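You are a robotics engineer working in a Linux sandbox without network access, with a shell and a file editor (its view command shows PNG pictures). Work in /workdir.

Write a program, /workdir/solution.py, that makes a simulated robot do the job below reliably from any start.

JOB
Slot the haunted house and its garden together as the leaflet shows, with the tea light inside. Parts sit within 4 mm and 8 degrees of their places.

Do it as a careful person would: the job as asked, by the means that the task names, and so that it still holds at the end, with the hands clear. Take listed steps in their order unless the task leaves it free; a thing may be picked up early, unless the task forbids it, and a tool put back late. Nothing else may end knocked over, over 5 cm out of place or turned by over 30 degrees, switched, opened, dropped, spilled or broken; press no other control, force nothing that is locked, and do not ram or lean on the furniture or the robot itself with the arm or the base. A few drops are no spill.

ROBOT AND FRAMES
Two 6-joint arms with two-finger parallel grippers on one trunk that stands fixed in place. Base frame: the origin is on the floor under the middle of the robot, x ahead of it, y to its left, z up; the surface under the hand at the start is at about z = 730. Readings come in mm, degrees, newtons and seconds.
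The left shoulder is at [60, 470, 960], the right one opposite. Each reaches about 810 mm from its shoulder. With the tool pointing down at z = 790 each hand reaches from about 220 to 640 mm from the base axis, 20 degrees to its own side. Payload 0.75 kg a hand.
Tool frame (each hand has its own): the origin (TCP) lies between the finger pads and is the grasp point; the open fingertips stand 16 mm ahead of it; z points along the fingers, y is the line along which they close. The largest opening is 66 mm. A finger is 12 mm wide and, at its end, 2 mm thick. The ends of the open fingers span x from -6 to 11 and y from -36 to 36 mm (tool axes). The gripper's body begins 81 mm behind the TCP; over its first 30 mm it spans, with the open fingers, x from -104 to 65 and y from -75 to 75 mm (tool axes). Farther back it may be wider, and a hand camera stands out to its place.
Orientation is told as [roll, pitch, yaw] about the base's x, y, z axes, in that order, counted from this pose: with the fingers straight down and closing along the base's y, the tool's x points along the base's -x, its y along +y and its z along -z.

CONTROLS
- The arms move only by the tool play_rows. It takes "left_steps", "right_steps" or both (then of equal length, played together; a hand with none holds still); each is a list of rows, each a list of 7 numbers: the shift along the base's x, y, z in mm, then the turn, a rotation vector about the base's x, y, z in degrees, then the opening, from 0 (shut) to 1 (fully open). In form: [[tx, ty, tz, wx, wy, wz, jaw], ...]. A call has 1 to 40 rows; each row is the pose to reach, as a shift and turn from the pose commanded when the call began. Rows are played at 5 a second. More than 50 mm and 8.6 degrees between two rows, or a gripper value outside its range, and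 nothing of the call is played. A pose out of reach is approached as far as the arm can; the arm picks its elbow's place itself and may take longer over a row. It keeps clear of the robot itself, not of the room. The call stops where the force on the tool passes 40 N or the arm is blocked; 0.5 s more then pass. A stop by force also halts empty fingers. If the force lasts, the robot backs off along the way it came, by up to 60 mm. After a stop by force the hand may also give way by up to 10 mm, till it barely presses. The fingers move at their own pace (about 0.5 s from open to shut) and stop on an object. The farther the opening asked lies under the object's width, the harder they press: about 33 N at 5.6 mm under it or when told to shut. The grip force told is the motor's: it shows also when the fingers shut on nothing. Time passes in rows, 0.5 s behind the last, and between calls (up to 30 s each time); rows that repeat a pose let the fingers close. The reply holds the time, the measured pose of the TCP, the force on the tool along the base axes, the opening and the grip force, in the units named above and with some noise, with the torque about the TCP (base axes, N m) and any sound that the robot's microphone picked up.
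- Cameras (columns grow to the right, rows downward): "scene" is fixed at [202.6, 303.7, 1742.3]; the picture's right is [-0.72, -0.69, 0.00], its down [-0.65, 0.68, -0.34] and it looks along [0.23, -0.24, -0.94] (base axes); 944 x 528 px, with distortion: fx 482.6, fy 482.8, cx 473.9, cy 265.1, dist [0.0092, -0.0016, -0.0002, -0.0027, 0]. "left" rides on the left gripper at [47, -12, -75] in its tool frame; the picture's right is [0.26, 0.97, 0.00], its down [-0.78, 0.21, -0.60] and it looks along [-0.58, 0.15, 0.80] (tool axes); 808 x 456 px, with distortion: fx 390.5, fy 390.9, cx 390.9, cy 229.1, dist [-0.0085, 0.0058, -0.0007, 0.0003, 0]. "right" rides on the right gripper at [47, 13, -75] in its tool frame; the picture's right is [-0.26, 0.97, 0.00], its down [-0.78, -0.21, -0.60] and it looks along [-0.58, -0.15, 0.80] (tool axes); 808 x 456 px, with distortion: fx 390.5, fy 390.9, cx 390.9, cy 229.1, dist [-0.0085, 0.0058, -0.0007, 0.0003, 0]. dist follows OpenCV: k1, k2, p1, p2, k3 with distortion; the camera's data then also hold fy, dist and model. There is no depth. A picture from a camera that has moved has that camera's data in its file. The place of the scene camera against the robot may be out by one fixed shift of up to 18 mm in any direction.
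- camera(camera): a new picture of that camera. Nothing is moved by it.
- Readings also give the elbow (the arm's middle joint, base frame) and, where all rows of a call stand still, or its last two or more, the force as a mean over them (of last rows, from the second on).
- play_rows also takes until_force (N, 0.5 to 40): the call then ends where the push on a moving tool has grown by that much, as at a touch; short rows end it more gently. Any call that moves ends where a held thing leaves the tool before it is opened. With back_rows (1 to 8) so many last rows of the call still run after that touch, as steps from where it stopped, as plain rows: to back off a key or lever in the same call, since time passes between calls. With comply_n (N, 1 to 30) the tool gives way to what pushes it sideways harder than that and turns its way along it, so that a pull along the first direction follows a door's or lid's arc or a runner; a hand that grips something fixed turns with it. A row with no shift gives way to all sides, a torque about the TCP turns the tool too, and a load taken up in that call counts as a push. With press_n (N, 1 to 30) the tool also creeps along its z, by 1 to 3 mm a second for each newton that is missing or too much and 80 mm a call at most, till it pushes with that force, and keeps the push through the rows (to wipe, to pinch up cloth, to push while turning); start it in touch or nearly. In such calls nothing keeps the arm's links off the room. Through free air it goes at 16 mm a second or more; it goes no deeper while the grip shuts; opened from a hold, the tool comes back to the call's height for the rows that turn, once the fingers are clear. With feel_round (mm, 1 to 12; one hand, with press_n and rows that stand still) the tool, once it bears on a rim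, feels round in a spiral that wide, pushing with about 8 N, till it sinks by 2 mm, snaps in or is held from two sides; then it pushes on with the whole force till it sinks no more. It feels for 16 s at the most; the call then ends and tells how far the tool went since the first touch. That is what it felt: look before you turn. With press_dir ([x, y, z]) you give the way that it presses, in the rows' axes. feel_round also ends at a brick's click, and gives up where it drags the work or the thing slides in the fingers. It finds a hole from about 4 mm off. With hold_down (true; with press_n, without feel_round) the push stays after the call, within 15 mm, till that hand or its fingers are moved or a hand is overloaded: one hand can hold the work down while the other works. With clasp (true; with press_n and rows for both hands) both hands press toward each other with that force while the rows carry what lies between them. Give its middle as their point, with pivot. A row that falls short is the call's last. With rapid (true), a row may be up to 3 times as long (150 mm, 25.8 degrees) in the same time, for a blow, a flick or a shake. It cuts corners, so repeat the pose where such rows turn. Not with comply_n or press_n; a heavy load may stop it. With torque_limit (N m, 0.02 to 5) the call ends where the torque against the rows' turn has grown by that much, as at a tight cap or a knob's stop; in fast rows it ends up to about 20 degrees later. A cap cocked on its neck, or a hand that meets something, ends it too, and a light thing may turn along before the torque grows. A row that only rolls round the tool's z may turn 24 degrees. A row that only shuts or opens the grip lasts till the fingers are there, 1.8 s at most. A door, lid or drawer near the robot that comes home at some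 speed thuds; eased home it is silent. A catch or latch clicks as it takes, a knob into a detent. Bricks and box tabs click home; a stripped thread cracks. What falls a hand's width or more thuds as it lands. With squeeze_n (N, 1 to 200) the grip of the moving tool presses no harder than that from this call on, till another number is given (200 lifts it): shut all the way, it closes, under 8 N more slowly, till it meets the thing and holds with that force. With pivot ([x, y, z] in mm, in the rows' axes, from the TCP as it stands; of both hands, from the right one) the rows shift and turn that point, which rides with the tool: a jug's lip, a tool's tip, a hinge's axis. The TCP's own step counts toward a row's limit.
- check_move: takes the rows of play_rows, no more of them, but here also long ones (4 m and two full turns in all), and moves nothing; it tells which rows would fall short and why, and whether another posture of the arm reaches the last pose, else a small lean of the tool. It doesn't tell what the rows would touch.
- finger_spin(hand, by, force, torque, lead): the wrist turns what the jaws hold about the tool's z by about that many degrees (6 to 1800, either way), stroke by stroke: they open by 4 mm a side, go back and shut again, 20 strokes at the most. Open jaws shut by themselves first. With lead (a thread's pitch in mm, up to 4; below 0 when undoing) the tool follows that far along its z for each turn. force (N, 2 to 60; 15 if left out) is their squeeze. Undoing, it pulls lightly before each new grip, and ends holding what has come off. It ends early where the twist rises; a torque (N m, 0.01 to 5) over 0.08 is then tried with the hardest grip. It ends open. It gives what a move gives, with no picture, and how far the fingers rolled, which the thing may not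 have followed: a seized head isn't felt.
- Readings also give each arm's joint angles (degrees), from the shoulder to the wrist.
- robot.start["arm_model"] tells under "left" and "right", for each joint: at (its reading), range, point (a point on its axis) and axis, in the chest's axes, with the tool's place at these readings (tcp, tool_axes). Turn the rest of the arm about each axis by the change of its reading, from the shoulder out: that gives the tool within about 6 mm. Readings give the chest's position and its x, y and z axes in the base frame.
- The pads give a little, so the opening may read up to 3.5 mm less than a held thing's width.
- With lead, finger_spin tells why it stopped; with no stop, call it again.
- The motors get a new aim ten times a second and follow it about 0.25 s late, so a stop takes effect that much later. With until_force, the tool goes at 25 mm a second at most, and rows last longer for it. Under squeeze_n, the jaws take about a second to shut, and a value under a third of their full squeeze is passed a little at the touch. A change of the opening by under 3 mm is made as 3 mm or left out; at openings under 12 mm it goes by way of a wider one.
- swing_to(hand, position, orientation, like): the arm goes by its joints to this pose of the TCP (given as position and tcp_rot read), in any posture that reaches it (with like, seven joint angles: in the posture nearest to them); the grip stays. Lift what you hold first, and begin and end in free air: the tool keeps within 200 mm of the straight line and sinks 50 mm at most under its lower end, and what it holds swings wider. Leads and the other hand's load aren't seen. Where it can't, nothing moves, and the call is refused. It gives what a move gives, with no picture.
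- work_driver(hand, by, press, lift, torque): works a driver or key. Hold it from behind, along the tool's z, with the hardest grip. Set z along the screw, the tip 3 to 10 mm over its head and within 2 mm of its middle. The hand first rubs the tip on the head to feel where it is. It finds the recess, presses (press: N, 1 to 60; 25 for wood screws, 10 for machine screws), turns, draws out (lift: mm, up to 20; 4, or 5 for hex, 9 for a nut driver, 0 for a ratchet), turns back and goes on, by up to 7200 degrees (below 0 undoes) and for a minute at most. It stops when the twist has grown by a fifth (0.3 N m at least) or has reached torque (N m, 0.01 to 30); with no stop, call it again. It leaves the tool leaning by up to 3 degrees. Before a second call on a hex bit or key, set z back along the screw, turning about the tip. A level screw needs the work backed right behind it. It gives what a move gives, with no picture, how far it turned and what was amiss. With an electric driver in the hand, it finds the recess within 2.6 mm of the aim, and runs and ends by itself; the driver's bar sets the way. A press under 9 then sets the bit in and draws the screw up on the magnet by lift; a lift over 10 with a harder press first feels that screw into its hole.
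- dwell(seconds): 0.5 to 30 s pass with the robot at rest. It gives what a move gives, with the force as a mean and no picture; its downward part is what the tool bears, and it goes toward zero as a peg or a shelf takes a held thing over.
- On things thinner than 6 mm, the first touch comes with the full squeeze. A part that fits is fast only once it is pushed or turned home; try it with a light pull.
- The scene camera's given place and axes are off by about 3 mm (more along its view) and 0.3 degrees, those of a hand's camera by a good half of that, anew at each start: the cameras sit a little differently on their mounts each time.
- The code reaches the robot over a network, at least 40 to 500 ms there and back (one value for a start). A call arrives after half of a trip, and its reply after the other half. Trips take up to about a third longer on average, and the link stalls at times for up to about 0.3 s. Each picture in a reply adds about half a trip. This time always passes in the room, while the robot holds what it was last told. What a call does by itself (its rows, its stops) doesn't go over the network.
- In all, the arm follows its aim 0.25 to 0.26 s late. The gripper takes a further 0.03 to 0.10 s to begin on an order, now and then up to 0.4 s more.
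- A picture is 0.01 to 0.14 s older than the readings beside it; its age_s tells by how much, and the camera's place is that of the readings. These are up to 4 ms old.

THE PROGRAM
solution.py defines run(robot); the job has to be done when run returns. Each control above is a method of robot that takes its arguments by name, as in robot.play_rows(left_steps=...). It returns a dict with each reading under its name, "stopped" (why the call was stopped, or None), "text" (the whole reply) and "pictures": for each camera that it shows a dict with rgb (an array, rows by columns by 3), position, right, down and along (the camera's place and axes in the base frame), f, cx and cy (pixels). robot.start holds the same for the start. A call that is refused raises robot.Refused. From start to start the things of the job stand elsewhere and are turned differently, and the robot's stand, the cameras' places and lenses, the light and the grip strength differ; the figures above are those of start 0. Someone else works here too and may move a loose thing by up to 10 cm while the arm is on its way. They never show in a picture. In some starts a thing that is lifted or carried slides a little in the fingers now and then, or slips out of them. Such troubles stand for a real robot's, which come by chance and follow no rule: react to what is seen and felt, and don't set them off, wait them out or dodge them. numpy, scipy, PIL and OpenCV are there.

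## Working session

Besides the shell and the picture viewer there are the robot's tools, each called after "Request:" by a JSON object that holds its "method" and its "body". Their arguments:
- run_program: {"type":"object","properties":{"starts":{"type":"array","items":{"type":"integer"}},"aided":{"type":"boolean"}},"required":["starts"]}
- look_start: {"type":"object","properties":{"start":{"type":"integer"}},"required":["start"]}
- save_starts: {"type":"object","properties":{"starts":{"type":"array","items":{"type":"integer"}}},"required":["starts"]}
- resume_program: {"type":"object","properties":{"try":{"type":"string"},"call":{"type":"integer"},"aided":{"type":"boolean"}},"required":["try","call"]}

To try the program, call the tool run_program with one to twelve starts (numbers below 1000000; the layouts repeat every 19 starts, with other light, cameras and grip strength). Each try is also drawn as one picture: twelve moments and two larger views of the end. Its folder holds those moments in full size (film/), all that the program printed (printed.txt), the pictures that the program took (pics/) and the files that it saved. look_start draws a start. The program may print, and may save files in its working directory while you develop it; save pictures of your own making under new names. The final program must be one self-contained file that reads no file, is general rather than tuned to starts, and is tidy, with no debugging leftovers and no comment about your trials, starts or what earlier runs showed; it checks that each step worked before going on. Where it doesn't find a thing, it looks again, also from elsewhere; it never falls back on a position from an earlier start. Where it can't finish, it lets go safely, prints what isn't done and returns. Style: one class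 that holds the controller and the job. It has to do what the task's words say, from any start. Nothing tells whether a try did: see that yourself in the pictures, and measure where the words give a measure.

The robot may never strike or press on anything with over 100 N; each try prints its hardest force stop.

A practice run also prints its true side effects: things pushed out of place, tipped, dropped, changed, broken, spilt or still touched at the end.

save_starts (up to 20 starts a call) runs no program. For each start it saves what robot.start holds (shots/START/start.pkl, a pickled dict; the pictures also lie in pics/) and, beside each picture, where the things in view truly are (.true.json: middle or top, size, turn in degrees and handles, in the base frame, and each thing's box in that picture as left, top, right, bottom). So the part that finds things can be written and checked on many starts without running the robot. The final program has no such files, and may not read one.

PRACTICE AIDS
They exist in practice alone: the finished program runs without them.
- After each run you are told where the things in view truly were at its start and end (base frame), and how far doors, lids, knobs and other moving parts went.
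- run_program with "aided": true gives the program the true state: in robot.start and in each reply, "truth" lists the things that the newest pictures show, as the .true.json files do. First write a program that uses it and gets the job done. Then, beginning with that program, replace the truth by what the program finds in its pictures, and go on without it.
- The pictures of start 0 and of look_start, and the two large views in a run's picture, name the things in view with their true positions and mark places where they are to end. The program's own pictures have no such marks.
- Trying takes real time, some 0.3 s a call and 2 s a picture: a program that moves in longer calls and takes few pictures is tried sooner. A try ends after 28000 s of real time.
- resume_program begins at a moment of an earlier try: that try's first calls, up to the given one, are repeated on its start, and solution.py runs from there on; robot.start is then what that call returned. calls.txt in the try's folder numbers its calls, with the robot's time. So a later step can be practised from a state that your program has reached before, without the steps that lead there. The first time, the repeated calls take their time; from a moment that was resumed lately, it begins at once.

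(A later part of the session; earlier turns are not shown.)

View /workdir/pics/scenes0.png

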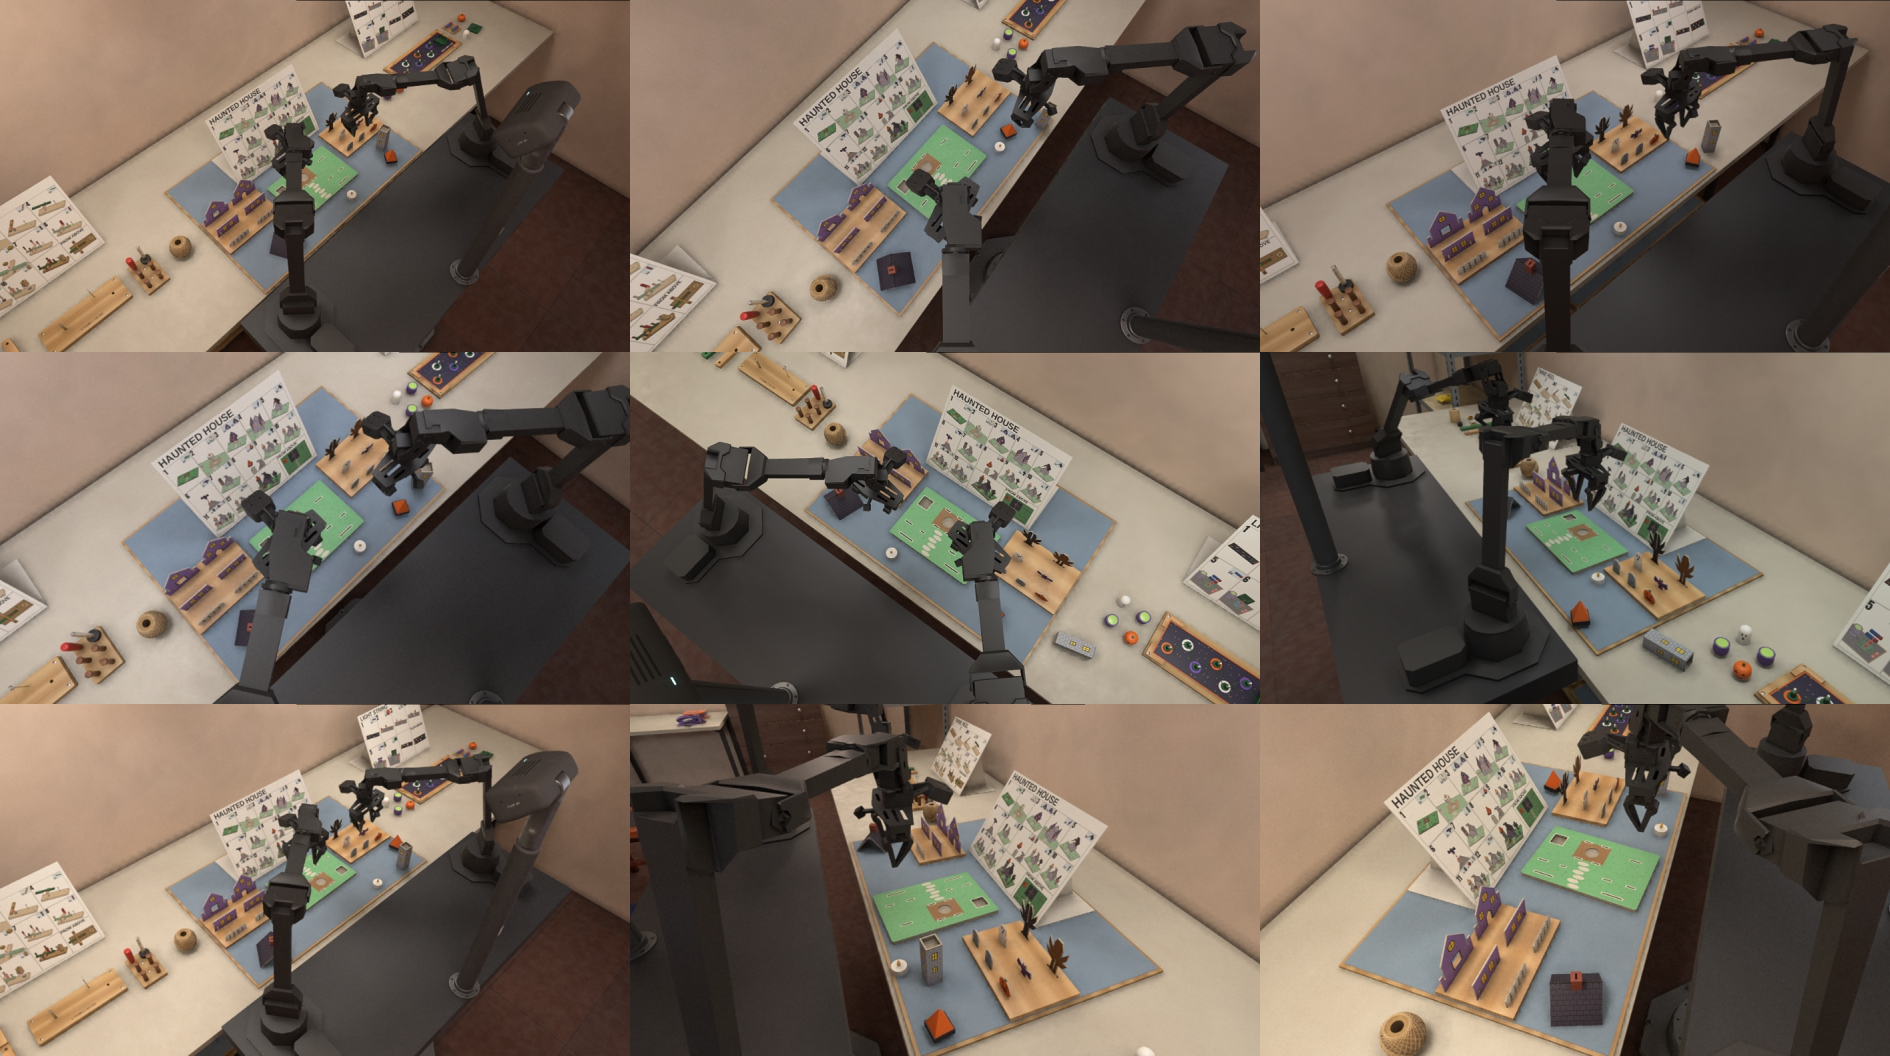

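View /workdir/pics/scenes1.png

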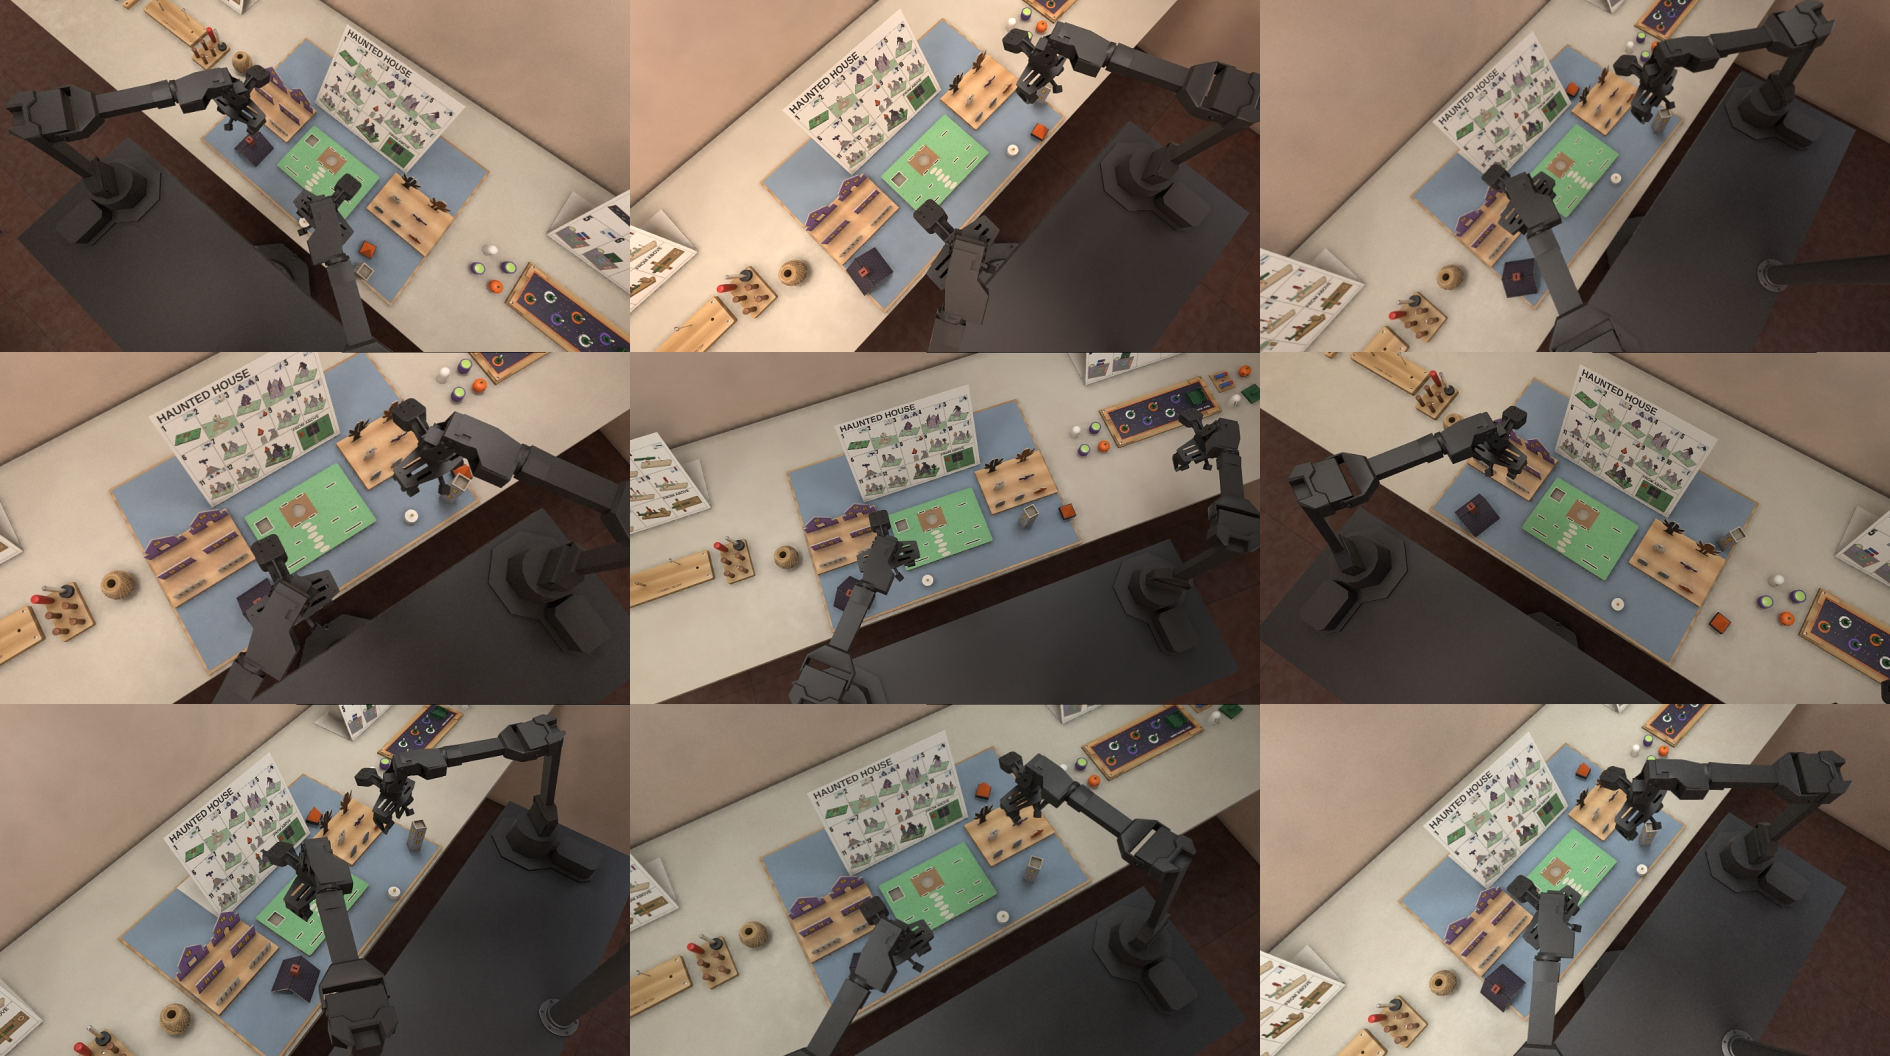

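```bash
cd /workdir; mkdir -p dev; cat > dev/util.py <<'E'
import numpy as np, cv2, json, pickle
def load_start(s): return pickle.load(open(f'/workdir/shots/{s}/start.pkl','rb'))
def camK(p): return np.array([[p['f'],0,p['cx']],[0,p['fy'],p['cy']],[0,0,1.]])
def camR(p):
    R=np.array([p['right'],p['down'],p['along']],float).T
    u,_,v=np.linalg.svd(R); return u@v
def ray(p,uv):
    n=cv2.undistortPoints(np.array(uv,float).reshape(-1,1,2),camK(p),np.array(p['dist'],float)).reshape(-1,2)
    d=np.c_[n,np.ones(len(n))]@camR(p).T
    return d/np.linalg.norm(d,axis=1,keepdims=True)
def onplane(p,uv,z):
    d=ray(p,uv); o=np.array(p['position'],float)
    return o+d*((z-o[2])/d[:,2])[:,None]
def tri(obs):
    A=np.zeros((3,3));b=np.zeros(3)
    for p,uv in obs:
        d=ray(p,uv)[0];M=np.eye(3)-np.outer(d,d);A+=M;b+=M@np.array(p['position'],float)
    return np.linalg.solve(A,b)
E
python3 - <<'E'
import sys; sys.path.insert(0,'dev')
from util import *
a=load_start(0)['pictures']['scene']; b=load_start(8)['pictures']['scene']
k=944/630
B=lambda x,y:((x-630)*k,(y-704)*k)
for ua,ub in [((244,174),B(1012,770)),((414,39),B(1108,826)),((470,157),B(1040,927)),((339,273),B(969,863))]:
    print(tri([(a,ua),(b,ub)]).round())
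print(onplane(a,[(205,286),(472,60),(384,481),(648,193)],739).round())
E
```

```text
[800. 266. 985.]
[ 806. -157.  985.]
[ 665. -161.  719.]
[670. 260. 670.]
[[ 837.  479.  739.]
 [ 842. -362.  739.]
 [ 273.  477.  739.]
 [ 278. -365.  739.]]
```

```bash
cd /workdir; cat > solution.py <<'E'
import numpy as np, os, sys, time
from scipy.spatial.transform import Rotation as Rot
R0=np.diag([-1.,1,-1])
def rpy(a): return Rot.from_euler('xyz',a,degrees=True).as_matrix()@R0
class C:
    def __init__(s,robot):
        s.r=robot; s.last=robot.start
        s.cmd={h:[np.array(robot.start[h+'_position'],float),rpy(robot.start[h+'_tcp_rot'])] for h in('left','right')}
    def go(s,h,p,R,jaw=1,step=30,rot=6,**k):
        p0,Rc=s.cmd[h]; d=np.array(p,float)-p0; w=Rot.from_matrix(R@Rc.T).as_rotvec(degrees=True)
        n=int(max(np.linalg.norm(d)/step,np.linalg.norm(w)/rot))+1
        rows=[[*(d*i/n),*(w*i/n),jaw] for i in range(1,n+1)]
        rows=[[float(v) for v in r] for r in rows]
        t=time.time()
        o=s.r.play_rows(**{h+'_steps':rows},**k); s.cmd[h]=[np.array(p,float),R]; s.last=o
        print('go',h,np.round(p,1),Rot.from_matrix(R@R0).as_euler('xyz',degrees=True).round(1),'->',o[h+'_position'],o[h+'_tcp_rot'],o[h+'_force'],o['stopped'],list(o['pictures']),o['clock'],round(time.time()-t,2))
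        return o
def run(robot):
    print(os.getcwd(),os.listdir('.'),os.path.exists('/workdir/dev'),os.cpu_count(),sys.version)
    print([a for a in dir(robot) if not a.startswith('_')])
    print(robot.start.keys())
    c=C(robot)
    n=np.array([-0.866,0,0.5]); up=np.array([0.5,0,0.866]); ctr=np.array([732,50,862.])
    first=True
    for h,ys,cam,yaw in(('left',[140,40],[47,-12,-75],-15),('right',[-40,-130],[47,13,-75],15)):
        R=rpy([0,-24,0])@Rot.from_euler('z',-yaw,degrees=True).as_matrix()
        for y in ys:
            for v in (45,-35,-115):
                pc=ctr+[0,y,0]+up*v+n*150
                o=c.go(h,pc-R@np.array(cam),R)
                if first: print(o['text']); print(o.keys()); first=False
                t=time.time()
                o=robot.camera(camera=h); print(time.time()-t,o['clock'],o.keys())
        c.go(h,[400,300 if h=='left' else -300,1000],rpy([0,0,0]))
    o=robot.camera(camera='scene'); print(o['text'])
E
```

```text
(no output)
```

Request:
{"method": "run_program", "body": {"starts": [3], "aided": true}}

```text
start 3: the program crashed; ended at 3 s after 2 calls; force stops 0; side effects: none; picture: runs/004_start3/film.png
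truly, at the start (base frame, mm): garden base middle [485.0, 45.0, 745.0], turned -90.0 degrees; door wall middle [615.0, 280.0, 804.0], turned -90.0 degrees; window wall middle [615.0, 407.0, 804.0], turned -90.0 degrees; side wall middle [550.0, 280.0, 772.0], turned -90.0 degrees; side wall middle [550.0, 407.0, 772.0], turned -90.0 degrees; black tree middle [615.0, -190.0, 797.0], turned -90.0 degrees; brown tree middle [616.0, -305.0, 792.0], turned -90.0 degrees; card ghost middle [550.0, -190.0, 775.0], turned -90.0 degrees; card pumpkin middle [490.0, -315.0, 767.0], turned -90.0 degrees; gravestone middle [490.0, -170.0, 768.0], turned -90.0 degrees; gravestone middle [490.0, -240.0, 768.0], turned -90.0 degrees; fence middle [490.0, 280.0, 763.0], turned -90.0 degrees; fence middle [490.0, 407.0, 763.0], turned -90.0 degrees; card bat middle [550.0, -290.0, 763.0], turned -90.0 degrees; tea light middle [316.0, 29.0, 756.0], turned -157.0 degrees; roof middle [354.0, 316.0, 781.0], turned 103.0 degrees
truly, at the end (base frame, mm): garden base middle [485.0, 45.0, 745.0], turned -90.0 degrees; door wall middle [615.0, 280.0, 804.0], turned -90.0 degrees; window wall middle [615.0, 407.0, 804.0], turned -90.0 degrees; side wall middle [550.0, 280.0, 772.0], turned -90.0 degrees; side wall middle [550.0, 407.0, 772.0], turned -90.0 degrees; black tree middle [615.0, -190.0, 797.0], turned -90.0 degrees; brown tree middle [616.0, -305.0, 792.0], turned -90.0 degrees; card ghost middle [550.0, -190.0, 775.0], turned -90.0 degrees; card pumpkin middle [490.0, -315.0, 767.0], turned -90.0 degrees; gravestone middle [490.0, -170.0, 768.0], turned -90.0 degrees; gravestone middle [490.0, -240.0, 768.0], turned -90.0 degrees; fence middle [490.0, 280.0, 763.0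], turned -90.0 degrees; fence middle [490.0, 407.0, 763.0], turned -90.0 degrees; card bat middle [550.0, -290.0, 763.0], turned -90.0 degrees; tea light middle [316.0, 29.0, 756.0], turned -157.0 degrees; roof middle [354.0, 316.0, 781.0], turned 103.0 degrees
/workdir/runs/004_start3 ['.link', 'solution.py', 'printed.txt', 'pics'] True 2 3.13.15 (main, Aug  5 2026, 12:25:43) [GCC 15.3.0]
['Refused', 'start']
dict_keys(['stopped', 'text', 'clock', 'left_position', 'left_tcp_rot', 'left_force', 'left_ft_torque', 'left_grip_width', 'left_grasp_force', 'left_joint angles', 'left_elbow', 'right_position', 'right_tcp_rot', 'right_force', 'right_ft_torque', 'right_grip_width', 'right_grasp_force', 'right_joint angles', 'right_elbow', 'chest position', 'chest axes', 'truth', 'pictures', 'arm_model'])
go left [699.4 189.4 927.2] [  6.6 -23.1 -16.3] -> [632.8, 188.8, 940.8] [4.3, -18.3, -13.0] [-3.1, 2.2, 0.0] None [] 2.8 2.43
clock: 2.8
left_position: [632.8, 188.8, 940.8]
left_tcp_rot: [4.3, -18.3, -13.0]
left_force: [-3.1, 2.2, 0.0]
left_ft_torque: [-0.07, -0.07, 0.0]
left_grip_width: 66.1
left_grasp_force: 0.0
left_joint angles: [29.0, 61.0, 0.0, 14.3, -9.1, 88.3, 15.6]
left_elbow: [314.9, 329.2, 1053.8]
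left hand out of reach, approached as far as the arm can: row 10 (row 10: the arm is stretched; short by 11.0 mm and 1.0 degrees)
right_position: [318.3, -152.2, 1018.7]
right_tcp_rot: [-0.6, 0.6, 0.2]
right_force: [-0.5, -0.4, 0.3]
right_ft_torque: [0.02, -0.07, 0.01]
right_grip_width: 66.1
right_grasp_force: 0.0
right_joint angles: [50.9, 10.5, 0.0, 84.3, 0.1, 86.0, 50.6]
right_elbow: [132.0, -381.9, 1243.9]
left joints allow a turn about the tool's z of: [190.0, -160.0]
chest position: [-0.2, -0.0, 960.0]
chest axes: [[1.0, 0.0, 0.0], [0.0, 1.0, 0.0], [0.0, 0.0, 1.0]]
dict_keys(['stopped', 'text', 'clock', 'left_position', 'left_tcp_rot', 'left_force', 'left_ft_torque', 'left_grip_width', 'left_grasp_force', 'left_joint angles', 'left_elbow', 'left hand out of reach, approached as far as the arm can', 'right_position', 'right_tcp_rot', 'right_force', 'right_ft_torque', 'right_grip_width', 'right_grasp_force', 'right_joint angles', 'right_elbow', "left joints allow a turn about the tool's z of", 'chest position', 'chest axes', 'truth', 'pictures'])
Traceback (most recent call last):
  File "solution.py", line 33, in run
    o=robot.camera(camera=h); print(time.time()-t,o['clock'],o.keys())
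                                                  ~^^^^^^^^^
KeyError: 'clock'
```

```bash
cd /workdir; cat runs/004_start3/calls.txt; ls runs/004_start3 runs/004_start3/*/; cat > dev/kin.py <<'E'
import numpy as np
from scipy.spatial.transform import Rotation as Rot
R0=np.diag([-1.,1,-1])
def rpy(a): return Rot.from_euler('xyz',a,degrees=True).as_matrix()@R0
def torpy(R): return Rot.from_matrix(R@R0).as_euler('xyz',degrees=True)
def rot(axis,deg): return Rot.from_rotvec(np.array(axis,float)/np.linalg.norm(axis)*deg,degrees=True).as_matrix()
def fk_model(m,q,chest=(0,0,960)):
    R=np.eye(3);t=np.zeros(3);pts=[]
    for i in range(7):
        pts.append(R@np.array(m['point'][i])+t)
        if i==2: continue
        r=rot(m['axis'][i],q[i]-m['at'][i]);p=np.array(m['point'][i])
        t=t+R@(p-r@p);R=R@r
    return R@np.array(m['tcp'])+t+chest,R@np.array(m['tool_axes']).T,np.array(pts)+chest
E
python3 - <<'E'
import sys; sys.path.insert(0,'dev')
from util import *; from kin import *
np.set_printoptions(precision=3,suppress=True)
for s in (0,5):
  st=load_start(s)
  for h in('left','right'):
    m=st['arm_model'][h]
    for q in ([0]*7,[10,0,0,0,0,0,0],[0,10,0,0,0,0,0],[0,0,0,90,0,0,0],[0,0,0,90,0,90,0],[0,0,0,90,10,90,0],[0,0,0,90,0,90,10]):
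        p,R,pts=fk_model(m,q); print(h,q,p,'x',R[:,0],'z',R[:,2],'elbow',pts[3],'wrist',pts[5])
  break
print(fk_model(load_start(3)['arm_model']['left'],[29.0, 61.0, 0.0, 14.3, -9.1, 88.3, 15.6])[0])
E
```

```text
1 2.8 s play_rows
2 2.9 s camera
runs/004_start3:
calls.txt
film
film.png
pics
printed.txt
solution.py

runs/004_start3/film/:
00_0s.png
01_0s.png
02_0s.png
03_0s.png
04_0s.png
05_0s.png
06_3s.png
07_3s.png
08_3s.png
09_3s.png
10_3s.png
11_3s.png

runs/004_start3/pics/:
000_left.json
000_left.png
000_right.json
000_right.png
000_scene.json
000_scene.png
002_left.json
002_left.png
left [0, 0, 0, 0, 0, 0, 0] [ 119.372  470.022 1759.714] x [ 1.    -0.001  0.001] z [-0.001  0.     1.   ] elbow [ 119.514  470.047 1259.967] wrist [ 119.48   470.049 1559.997]
left [10, 0, 0, 0, 0, 0, 0] [ 118.474  459.712 1759.714] x [ 0.985 -0.174  0.001] z [-0.001  0.     1.   ] elbow [ 118.618  459.712 1259.967] wrist [ 118.585  459.72  1559.997]
left [0, 10, 0, 0, 0, 0, 0] [ 257.339  470.031 1737.255] x [ 0.985 -0.001 -0.173] z [0.173 0.    0.985] elbow [ 170.699  470.05  1245.075] wrist [ 222.764  470.056 1540.553]
left [0, 0, 0, 90, 0, 0, 0] [ 619.261  470.055 1260.109] x [ 0.001 -0.001 -1.   ] z [1.    0.    0.001] elbow [ 119.514  470.047 1259.967] wrist [ 419.544  470.068 1260.002]
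left [0, 0, 0, 90, 0, 90, 0] [ 419.651  470.032 1060.284] x [-1.    -0.001 -0.001] z [ 0.001 -0.    -1.   ] elbow [ 119.514  470.047 1259.967] wrist [ 419.544  470.068 1260.002]
left [0, 0, 0, 90, 10, 90, 0] [ 419.654  435.354 1063.322] x [-1.    -0.001 -0.001] z [ 0.001 -0.174 -0.985] elbow [ 119.514  470.047 1259.967] wrist [ 419.544  470.07  1259.999]
left [0, 0, 0, 90, 0, 90, 10] [ 419.651  470.049 1060.284] x [-0.985 -0.175 -0.001] z [ 0.001  0.    -1.   ] elbow [ 119.514  470.047 1259.967] wrist [ 419.544  470.068 1260.002]
right [0, 0, 0, 0, 0, 0, 0] [ 119.459 -470.011 1759.801] x [1.    0.001 0.001] z [-0.001  0.     1.   ] elbow [ 119.549 -470.031 1260.011] wrist [ 119.513 -470.041 1559.978]
right [10, 0, 0, 0, 0, 0, 0] [ 118.557 -459.686 1759.801] x [0.985 0.174 0.001] z [-0.001 -0.     1.   ] elbow [ 118.649 -459.69  1260.011] wrist [ 118.617 -459.706 1559.978]
right [0, 10, 0, 0, 0, 0, 0] [ 257.439 -470.012 1737.325] x [ 0.985  0.001 -0.173] z [0.173 0.    0.985] elbow [ 170.74  -470.031 1245.113] wrist [ 222.794 -470.042 1540.529]
right [0, 0, 0, 90, 0, 0, 0] [ 619.338 -470.015 1260.101] x [ 0.001  0.001 -1.   ] z [1.    0.    0.001] elbow [ 119.549 -470.031 1260.011] wrist [ 419.516 -470.044 1260.046]
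right [0, 0, 0, 90, 0, 90, 0] [ 419.57  -470.031 1060.223] x [-1.     0.001 -0.001] z [ 0.001 -0.    -1.   ] elbow [ 119.549 -470.031 1260.011] wrist [ 419.516 -470.044 1260.046]
right [0, 0, 0, 90, 10, 90, 0] [ 419.57  -435.34  1063.248] x [-1.     0.001 -0.001] z [ 0.001  0.174 -0.985] elbow [ 119.549 -470.031 1260.011] wrist [ 419.516 -470.051 1260.033]
right [0, 0, 0, 90, 0, 90, 10] [ 419.571 -470.036 1060.223] x [-0.985  0.174 -0.001] z [ 0.001 -0.    -1.   ] elbow [ 119.549 -470.031 1260.011] wrist [ 419.516 -470.044 1260.046]
[632.672 188.644 940.348]
```

```bash
cd /workdir; cat >> dev/kin.py <<'E'
SH={'left':np.array([60.,470,960]),'right':np.array([60.,-470,960])}
SG={'left':-1,'right':1}
LU=np.hypot(59.55,300); AU=np.degrees(np.arctan2(59.55,300)); LF=300.; LT=199.8
def Rz(d):
    c,s=np.cos(np.radians(d)),np.sin(np.radians(d)); return np.array([[c,-s,0],[s,c,0],[0,0,1]])
def Ry(d):
    c,s=np.cos(np.radians(d)),np.sin(np.radians(d)); return np.array([[c,0,s],[0,1,0],[-s,0,c]])
def Rx(d):
    c,s=np.cos(np.radians(d)),np.sin(np.radians(d)); return np.array([[1,0,0],[0,c,-s],[0,s,c]])
def fk(h,q):
    g=SG[h];R=Rz(g*q[0])@Ry(q[1]);e=SH[h]+R@[59.55,0,300];R=R@Ry(q[3]);w=e+R@[0,0,LF]
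    R=R@Rz(g*q[4])@Ry(q[5])@Rz(g*q[6]);return w+R[:,2]*LT,R,e,w
def ik(h,p,R,flip=False):
    g=SG[h];w=np.array(p)-R[:,2]*LT-SH[h];d=np.linalg.norm(w)
    if d>LU+LF-1e-6: return None
    a=np.degrees(np.arctan2(w[1],w[0]));r=np.hypot(w[0],w[1])
    bend=np.degrees(np.arccos((d*d-LU*LU-LF*LF)/(2*LU*LF)))
    al=np.degrees(np.arctan2(r,w[2]))-np.degrees(np.arccos((d*d+LU*LU-LF*LF)/(2*LU*d)))
    q2=al-AU;q4=bend+AU
    M=(Rz(a)@Ry(q2+q4)).T@R
    q6=np.degrees(np.arccos(np.clip(M[2,2],-1,1)));q5=np.degrees(np.arctan2(M[1,2],M[0,2]));q7=np.degrees(np.arctan2(M[2,1],-M[2,0]))
    if flip: q6=-q6;q5=(q5+360)%360-180;q7=(q7+360)%360-180
    return np.array([g*a,q2,0,q4,g*q5,q6,g*q7])
CAMP={'left':np.array([47.,-12,-75]),'right':np.array([47.,13,-75])}
def _o(M):
    u,_,v=np.linalg.svd(np.array(M).T);return u@v
CAMR={'left':_o([[.26,.97,0],[-.78,.21,-.6],[-.58,.15,.8]]),'right':_o([[-.26,.97,0],[-.78,-.21,-.6],[-.58,-.15,.8]])}
E
python3 - <<'E'
import sys; sys.path.insert(0,'dev')
from util import *; from kin import *
np.set_printoptions(precision=3,suppress=True)
for s in range(0,19,3):
  st=load_start(s)
  for h in('left','right'):
    p,R,e,w=fk(h,st[h+'_joint angles']);Rm=rpy(st[h+'_tcp_rot'])
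    c=st['pictures'][h]
    print(h,p-st[h+'_position'],ik(h,st[h+'_position'],Rm)-st[h+'_joint angles'],Rm.T@(c['position']-st[h+'_position']),Rot.from_matrix(CAMR[h].T@Rm.T@camR(c)).as_rotvec(degrees=True),c['f'],c['cx'],c['cy'],c['dist'])
E
```

```text
left [-0.087  0.009  0.414] [ 0.017  0.016  0.     0.058 -0.056 -0.054  0.12 ] [ 46.409 -12.483 -76.213] [0.109 0.025 0.146] 390.5 390.9 229.1 [-0.009  0.006 -0.001  0.     0.   ]
right [-0.244 -0.335  0.107] [ 0.013  0.06   0.    -0.073 -0.028 -0.027  0.01 ] [ 47.593  11.329 -75.132] [ 0.016 -0.091 -0.19 ] 390.5 390.9 229.1 [-0.009  0.006 -0.001  0.     0.   ]
left [-0.31  -0.072 -0.092] [-0.003 -0.048  0.     0.05  -0.069 -0.121 -0.007] [ 46.774 -12.218 -75.924] [0.107 0.135 0.148] 390.5 390.9 229.1 [-0.009  0.006 -0.001  0.     0.   ]
right [-0.411  0.084  0.019] [-0.044  0.068  0.    -0.09  -0.016  0.066  0.046] [ 46.845  11.575 -75.139] [ 0.064 -0.004 -0.175] 390.5 390.9 229.1 [-0.009  0.006 -0.001  0.     0.   ]
left [ 0.055 -0.115 -0.466] [ 0.019 -0.191  0.     0.253 -0.054 -0.179 -0.004] [ 46.854 -13.451 -75.995] [0.111 0.087 0.145] 390.5 390.9 229.1 [-0.009  0.006 -0.001  0.     0.   ]
right [0.081 0.284 0.183] [-0.021 -0.05   0.     0.105 -0.016 -0.082  0.102] [ 47.841  12.909 -75.119] [ 0.135 -0.073 -0.206] 390.5 390.9 229.1 [-0.009  0.006 -0.001  0.     0.   ]
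left [ 0.404  0.335 -0.183] [ 0.089 -0.056  0.     0.049 -0.05  -0.072  0.087] [ 47.474 -12.353 -76.064] [0.077 0.069 0.121] 390.5 390.9 229.1 [-0.009  0.006 -0.001  0.     0.   ]
right [ 0.164 -0.078 -0.012] [ 0.041 -0.038  0.     0.053 -0.039 -0.056  0.039] [ 46.508  13.043 -75.162] [ 0.094 -0.024 -0.186] 390.5 390.9 229.1 [-0.009  0.006 -0.001  0.     0.   ]
left [0.039 0.28  0.245] [ 0.037 -0.006  0.     0.055  0.001 -0.094  0.144] [ 46.911 -12.115 -76.241] [0.105 0.011 0.169] 390.5 390.9 229.1 [-0.009  0.006 -0.001  0.     0.   ]
right [ 0.246 -0.474 -0.558] [ 0.05  -0.035  0.    -0.055  0.027 -0.029  0.049] [ 46.593  11.653 -75.322] [ 0.018 -0.055 -0.187] 390.5 390.9 229.1 [-0.009  0.006 -0.001  0.     0.   ]
left [0.065 0.031 0.22 ] [ 0.025 -0.065  0.     0.139 -0.039 -0.169  0.129] [ 47.007 -12.051 -75.817] [ 0.198 -0.009  0.185] 390.5 390.9 229.1 [-0.009  0.006 -0.001  0.     0.   ]
right [-0.216 -0.198 -0.147] [ 0.012  0.002  0.    -0.032  0.063  0.031  0.009] [ 46.74   12.066 -75.141] [ 0.183 -0.15  -0.184] 390.5 390.9 229.1 [-0.009  0.006 -0.001  0.     0.   ]
left [ 0.198 -0.178 -0.082] [ 0.019 -0.131  0.     0.195 -0.03  -0.145  0.019] [ 47.454 -12.431 -76.365] [0.06  0.025 0.152] 390.5 390.9 229.1 [-0.009  0.006 -0.001  0.     0.   ]
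right [-0.31  -0.383  0.211] [ 0.059  0.055  0.    -0.029 -0.082 -0.081  0.053] [ 46.666  12.992 -75.356] [ 0.048 -0.036 -0.215] 390.5 390.9 229.1 [-0.009  0.006 -0.001  0.     0.   ]
```

View /workdir/runs/004_start3/pics/002_left.png

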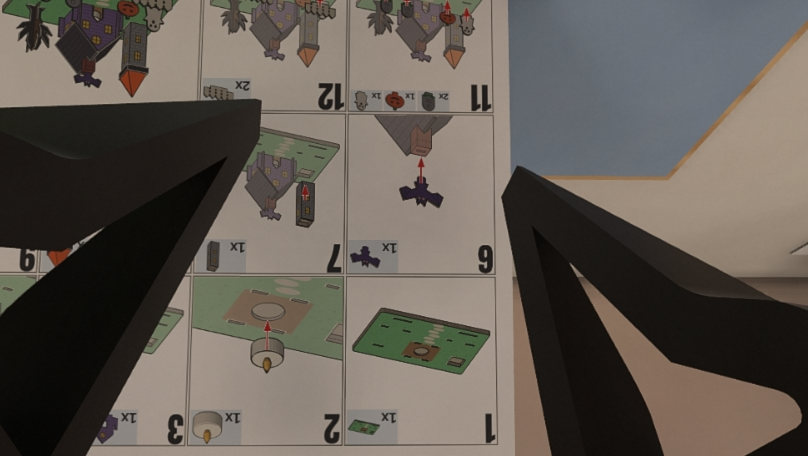

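View /workdir/runs/004_start3/film.png

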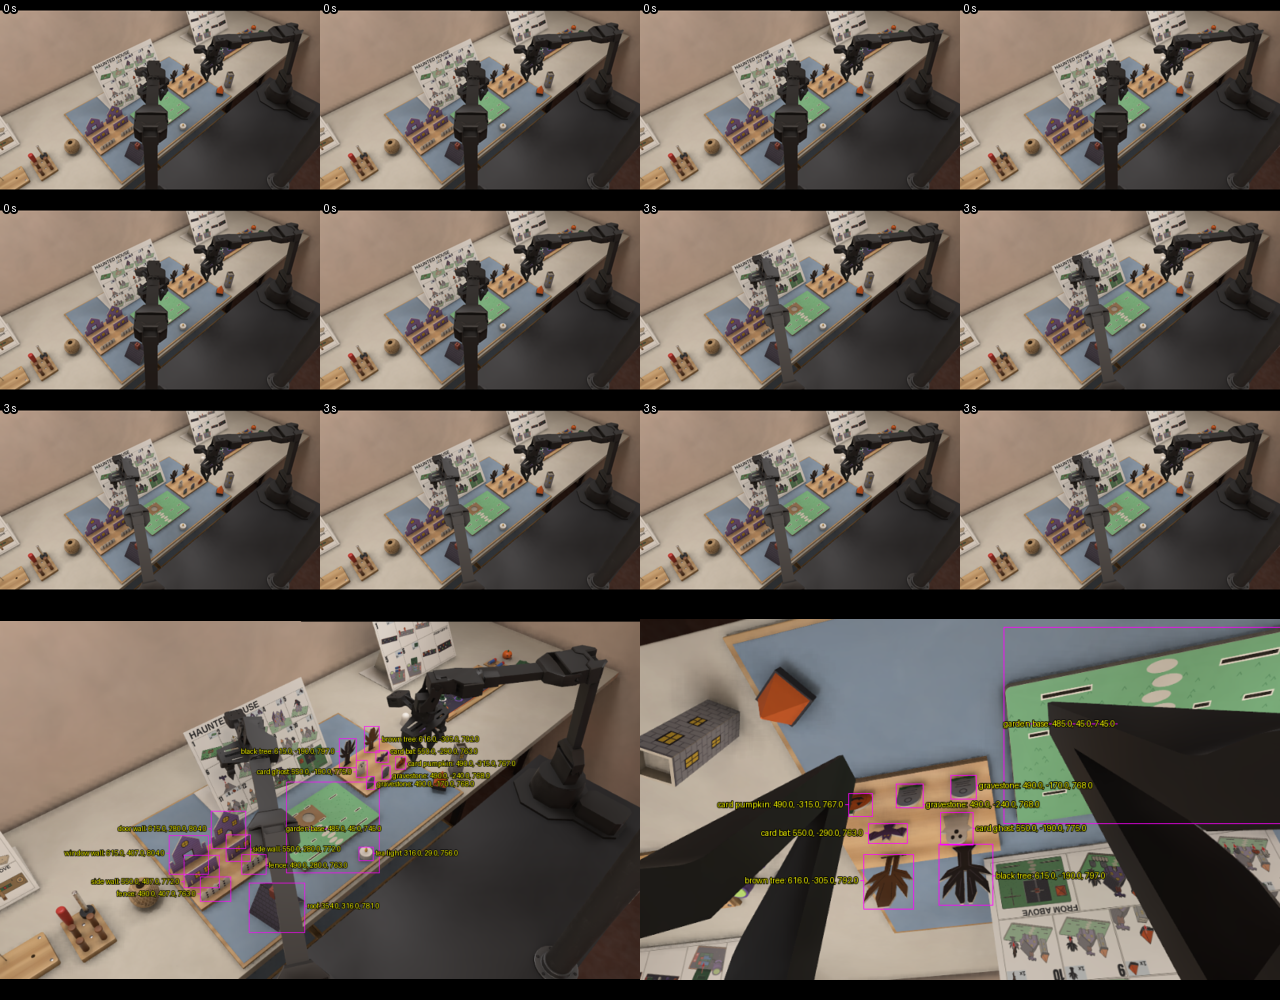

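```bash
cd /workdir; cat > dev/ctl.py <<'E'
import numpy as np,time
from kin import *
class C:
    def __init__(s,robot):
        s.r=robot; s.last=robot.start
        s.cmd={h:[np.array(robot.start[h+'_position'],float),rpy(robot.start[h+'_tcp_rot'])] for h in('left','right')}
        s.jaw={'left':1,'right':1}
    def go(s,h,p,R=None,jaw=None,step=30,rot=6,hold=0,**k):
        p0,Rc=s.cmd[h]; R=Rc if R is None else R; jaw=s.jaw[h] if jaw is None else jaw; s.jaw[h]=jaw
        d=np.array(p,float)-p0; w=Rot.from_matrix(R@Rc.T).as_rotvec(degrees=True)
        n=int(max(np.linalg.norm(d)/step,np.linalg.norm(w)/rot))+1
        rows=[[*(d*i/n),*(w*i/n),jaw] for i in range(1,n+1)]
        rows=[[float(v) for v in r] for r in rows]; rows+=[rows[-1]]*hold
        t=time.time()
        o=s.r.play_rows(**{h+'_steps':rows},**k); s.cmd[h]=[np.array(p,float),R]; s.last=o
        print('go',h,np.round(p,1),torpy(R).round(1),'->',o[h+'_position'],o[h+'_tcp_rot'],'F',o[h+'_force'],'w',o[h+'_grip_width'],o[h+'_grasp_force'],o['stopped'],o['clock'],round(time.time()-t,2),[k+':'+str(v) for k,v in o.items() if 'reach' in k or 'sound' in k or 'hear' in k])
        return o
def view_pose(h,target,dirn,dist,ok=lambda p,R:True,px=(390,280),maxang=35,seed=0):
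    rng=np.random.default_rng(seed);best=None
    v=np.array([(px[0]-390.9)/390.5,(px[1]-229.1)/390.9,1]);v/=np.linalg.norm(v);vt=CAMR[h]@v
    for i in range(6000):
        R=rpy([rng.uniform(-50,50),rng.uniform(-80,20),rng.uniform(-60,60)])
        d=R@vt;ang=np.degrees(np.arccos(d@dirn))
        if ang>maxang: continue
        p=target-d*dist-R@CAMP[h];q=ik(h,p,R)
        if q is None or q[3]<28 or abs(q[1])>68 or q[5]>120 or not ok(p,R): continue
        if best is None or ang<best[0]: best=(ang,p,R)
    return best
E
cat > solution.py <<'E'
import sys; sys.path.insert(0,'/workdir/dev')
from ctl import *
def run(robot):
    c=C(robot)
    n=np.array([-0.866,0,0.5]); up=np.array([0.5,0,0.866]); ctr=np.array([738,50,855.])
    def ok(p,R):
        P=np.array([[0,36,16],[0,-36,16],[65,75,-81],[65,-75,-81],[-104,75,-81],[-104,-75,-81]])@R.T+p
        return ((P-ctr)@n).min()>22 and P[:,2].min()>(800 if -80<P[:,1].min() and P[:,1].max()<200 else 872)
    for h,pts in(('left',[(165,45),(85,45),(45,-35),(125,-35),(125,-110),(45,-110),(5,45)]),('right',[(-155,45),(-75,45),(-75,-35),(-155,-35),(-135,-110),(-40,-110)])):
        for y,v in pts:
            for dist in (135,160,190,220):
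                b=view_pose(h,ctr+[0,y,0]+up*v,-n,dist,ok)
                if b: break
            if b is None: print('none');continue
            print(y,v,dist,b[0])
            o=c.go(h,b[1],b[2],hold=1)
            t=time.time();o=robot.camera(camera=h); print(time.time()-t)
        c.go(h,[400,300 if h=='left' else -300,1000],rpy([0,0,0]))
    o=robot.camera(camera='scene'); print(o['text'],o.keys())
E
```

```text
(no output)
```

Request:
{"method": "run_program", "body": {"starts": [3]}}

```text
start 3: the program ran to its end; ended at 37 s after 23 calls; force stops 0; side effects: none; picture: runs/005_start3/film.png
truly, at the start (base frame, mm): garden base middle [485.0, 45.0, 745.0], turned -90.0 degrees; door wall middle [615.0, 280.0, 804.0], turned -90.0 degrees; window wall middle [615.0, 407.0, 804.0], turned -90.0 degrees; side wall middle [550.0, 280.0, 772.0], turned -90.0 degrees; side wall middle [550.0, 407.0, 772.0], turned -90.0 degrees; black tree middle [615.0, -190.0, 797.0], turned -90.0 degrees; brown tree middle [616.0, -305.0, 792.0], turned -90.0 degrees; card ghost middle [550.0, -190.0, 775.0], turned -90.0 degrees; card pumpkin middle [490.0, -315.0, 767.0], turned -90.0 degrees; gravestone middle [490.0, -170.0, 768.0], turned -90.0 degrees; gravestone middle [490.0, -240.0, 768.0], turned -90.0 degrees; fence middle [490.0, 280.0, 763.0], turned -90.0 degrees; fence middle [490.0, 407.0, 763.0], turned -90.0 degrees; card bat middle [550.0, -290.0, 763.0], turned -90.0 degrees; tea light middle [316.0, 29.0, 756.0], turned -157.0 degrees; roof middle [354.0, 316.0, 781.0], turned 103.0 degrees
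truly, at the end (base frame, mm): garden base middle [485.0, 45.0, 745.0], turned -90.0 degrees; door wall middle [615.0, 280.0, 804.0], turned -90.0 degrees; window wall middle [615.0, 407.0, 804.0], turned -90.0 degrees; side wall middle [550.0, 280.0, 772.0], turned -90.0 degrees; side wall middle [550.0, 407.0, 772.0], turned -90.0 degrees; black tree middle [615.0, -190.0, 797.0], turned -90.0 degrees; brown tree middle [616.0, -305.0, 792.0], turned -90.0 degrees; card ghost middle [550.0, -190.0, 775.0], turned -90.0 degrees; card pumpkin middle [490.0, -315.0, 767.0], turned -90.0 degrees; gravestone middle [490.0, -170.0, 768.0], turned -90.0 degrees; gravestone middle [490.0, -240.0, 768.0], turned -90.0 degrees; fence middle [490.0, 280.0, 763.0], turned -90.0 degrees; fence middle [490.0, 407.0, 763.0], turned -90.0 degrees; card bat middle [550.0, -290.0, 763.0], turned -90.0 degrees; tea light middle [316.0, 29.0, 756.0], turned -157.0 degrees; roof middle [354.0, 316.0, 781.0], turned 103.0 degrees
165 45 135 1.0653375886254277
go left [714.2 200.7 908. ] [-43.1 -12.3  24.8] -> [711.7, 199.4, 904.0] [-42.7, -11.9, 25.2] F [-9.5, 3.0, -0.5] w 66.1 0.0 None 3.3 4.3 []
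0.9388062953948975
85 45 160 4.848397171614099
go left [692.4 116.1 917.4] [-44.9 -14.2  29.2] -> [687.1, 115.0, 895.9] [-43.3, -13.2, 28.8] F [-2.1, 1.9, -1.3] w 66.1 0.1 None 5.2 1.89 []
1.3152387142181396
45 -35 160 9.491582550217998
go left [648.   82.9 836.5] [-25.1 -26.1  11.3] -> [646.9, 81.9, 836.2] [-25.6, -26.2, 11.5] F [-0.3, 0.1, 1.2] w 66.1 0.0 None 7.5 2.21 []
0.8910422325134277
125 -35 190 28.055732484382684
go left [665.5 144.4 907.3] [-41.7  18.5  52.3] -> [662.1, 145.1, 883.3] [-39.4, 18.7, 53.5] F [9.0, -4.0, -1.7] w 66.1 0.0 None 11.4 3.43 []
1.3350050449371338
none
45 -110 190 30.14278516409699
go left [629.1  51.1 836.9] [-37.5  12.   56.2] -> [624.2, 51.0, 832.9] [-36.6, 11.4, 56.8] F [-6.9, 4.5, 0.8] w 66.1 0.1 None 14.5 2.35 []
0.8735873699188232
5 45 160 22.492502049481136
go left [686.2  51.1 892.2] [-42.9 -34.8  14.9] -> [682.6, 51.5, 885.7] [-42.7, -34.5, 14.8] F [-7.3, 4.9, 0.0] w 66.1 0.0 None 18.0 2.94 []
1.2431862354278564
go left [ 400  300 1000] [0. 0. 0.] -> [402.4, 296.0, 997.8] [-0.3, 0.1, -0.3] F [4.2, -2.6, 0.3] w 66.1 0.2 None 21.4 2.88 []
-155 45 160 6.786539325862386
go right [690.9 -88.4 913.8] [ 49.  -16.  -29.4] -> [688.7, -89.9, 908.6] [48.7, -15.9, -29.5] F [-7.6, -3.1, 1.1] w 66.1 0.1 None 25.4 3.29 []
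1.477384090423584
-75 45 190 16.598708428993216
go right [658.6 -11.2 907.2] [ 49.7 -26.9 -26.5] -> [655.4, -10.3, 900.6] [49.4, -26.4, -26.3] F [-3.8, -0.8, 0.2] w 66.1 0.1 None 27.4 1.3 []
0.7707090377807617
-75 -35 220 12.747336845799387
go right [618.8 -13.  910. ] [ 49.7   6.8 -33.5] -> [615.4, -12.9, 884.9] [48.1, 7.0, -34.1] F [4.3, 4.0, -2.6] w 66.1 0.1 None 30.3 1.93 []
0.7880620956420898
-155 -35 220 12.747336845799387
go right [618.8 -93.  910. ] [ 49.7   6.8 -33.5] -> [616.2, -95.3, 889.2] [48.2, 7.5, -34.1] F [7.2, 3.1, -1.7] w 66.1 0.0 None 32.3 1.57 []
1.3402912616729736
none
none
go right [ 400 -300 1000] [0. 0. 0.] -> [403.2, -299.7, 995.8] [0.7, 0.5, -0.4] F [2.8, 1.7, 0.2] w 66.1 0.0 None 36.4 3.44 []
taken dict_keys(['stopped', 'text', 'taken', 'pictures'])
```

```bash
cd /workdir; ls runs/005_start3/pics/*.png; cat > dev/mont.py <<'E'
import sys,cv2,numpy as np
def mont(files,out,cols=2,scale=1.0,flip=False,gain=1.0):
    ims=[]
    for f in files:
        i=cv2.imread(f) if isinstance(f,str) else f
        if flip: i=i[::-1,::-1].copy()
        i=np.clip(i.astype(float)*gain,0,255).astype(np.uint8)
        i=cv2.resize(i,None,fx=scale,fy=scale,interpolation=cv2.INTER_CUBIC if scale>1 else cv2.INTER_AREA)
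        if isinstance(f,str): cv2.putText(i,f.split('/')[-1],(5,18),0,0.55,(0,255,255),1)
        ims.append(i)
    H=max(i.shape[0] for i in ims);W=max(i.shape[1] for i in ims)
    ims=[np.pad(i,((0,H-i.shape[0]),(0,W-i.shape[1]),(0,0))) for i in ims]
    while len(ims)%cols: ims.append(np.zeros_like(ims[0]))
    cv2.imwrite(out,np.vstack([np.hstack(ims[r:r+cols]) for r in range(0,len(ims),cols)]))
if __name__=='__main__':
    mont(sys.argv[4:],sys.argv[1],int(sys.argv[2]),float(sys.argv[3]))
E
python3 - <<'E'
import sys,glob; sys.path.insert(0,'dev')
from mont import *
f=sorted(glob.glob('runs/005_start3/pics/0*_left.png'))[1:]
mont(f,'pics/leafL.png',2,1.2,True,1.4)
f=sorted(glob.glob('runs/005_start3/pics/0*_right.png'))[1:]
mont(f,'pics/leafR.png',2,1.2,True,1.4)
E
```

```text
runs/005_start3/pics/000_left.png
runs/005_start3/pics/000_right.png
runs/005_start3/pics/000_scene.png
runs/005_start3/pics/002_left.png
runs/005_start3/pics/005_left.png
runs/005_start3/pics/007_left.png
runs/005_start3/pics/010_left.png
runs/005_start3/pics/012_left.png
runs/005_start3/pics/015_left.png
runs/005_start3/pics/019_right.png
runs/005_start3/pics/021_right.png
runs/005_start3/pics/023_right.png
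runs/005_start3/pics/026_right.png
runs/005_start3/pics/028_scene.png
```

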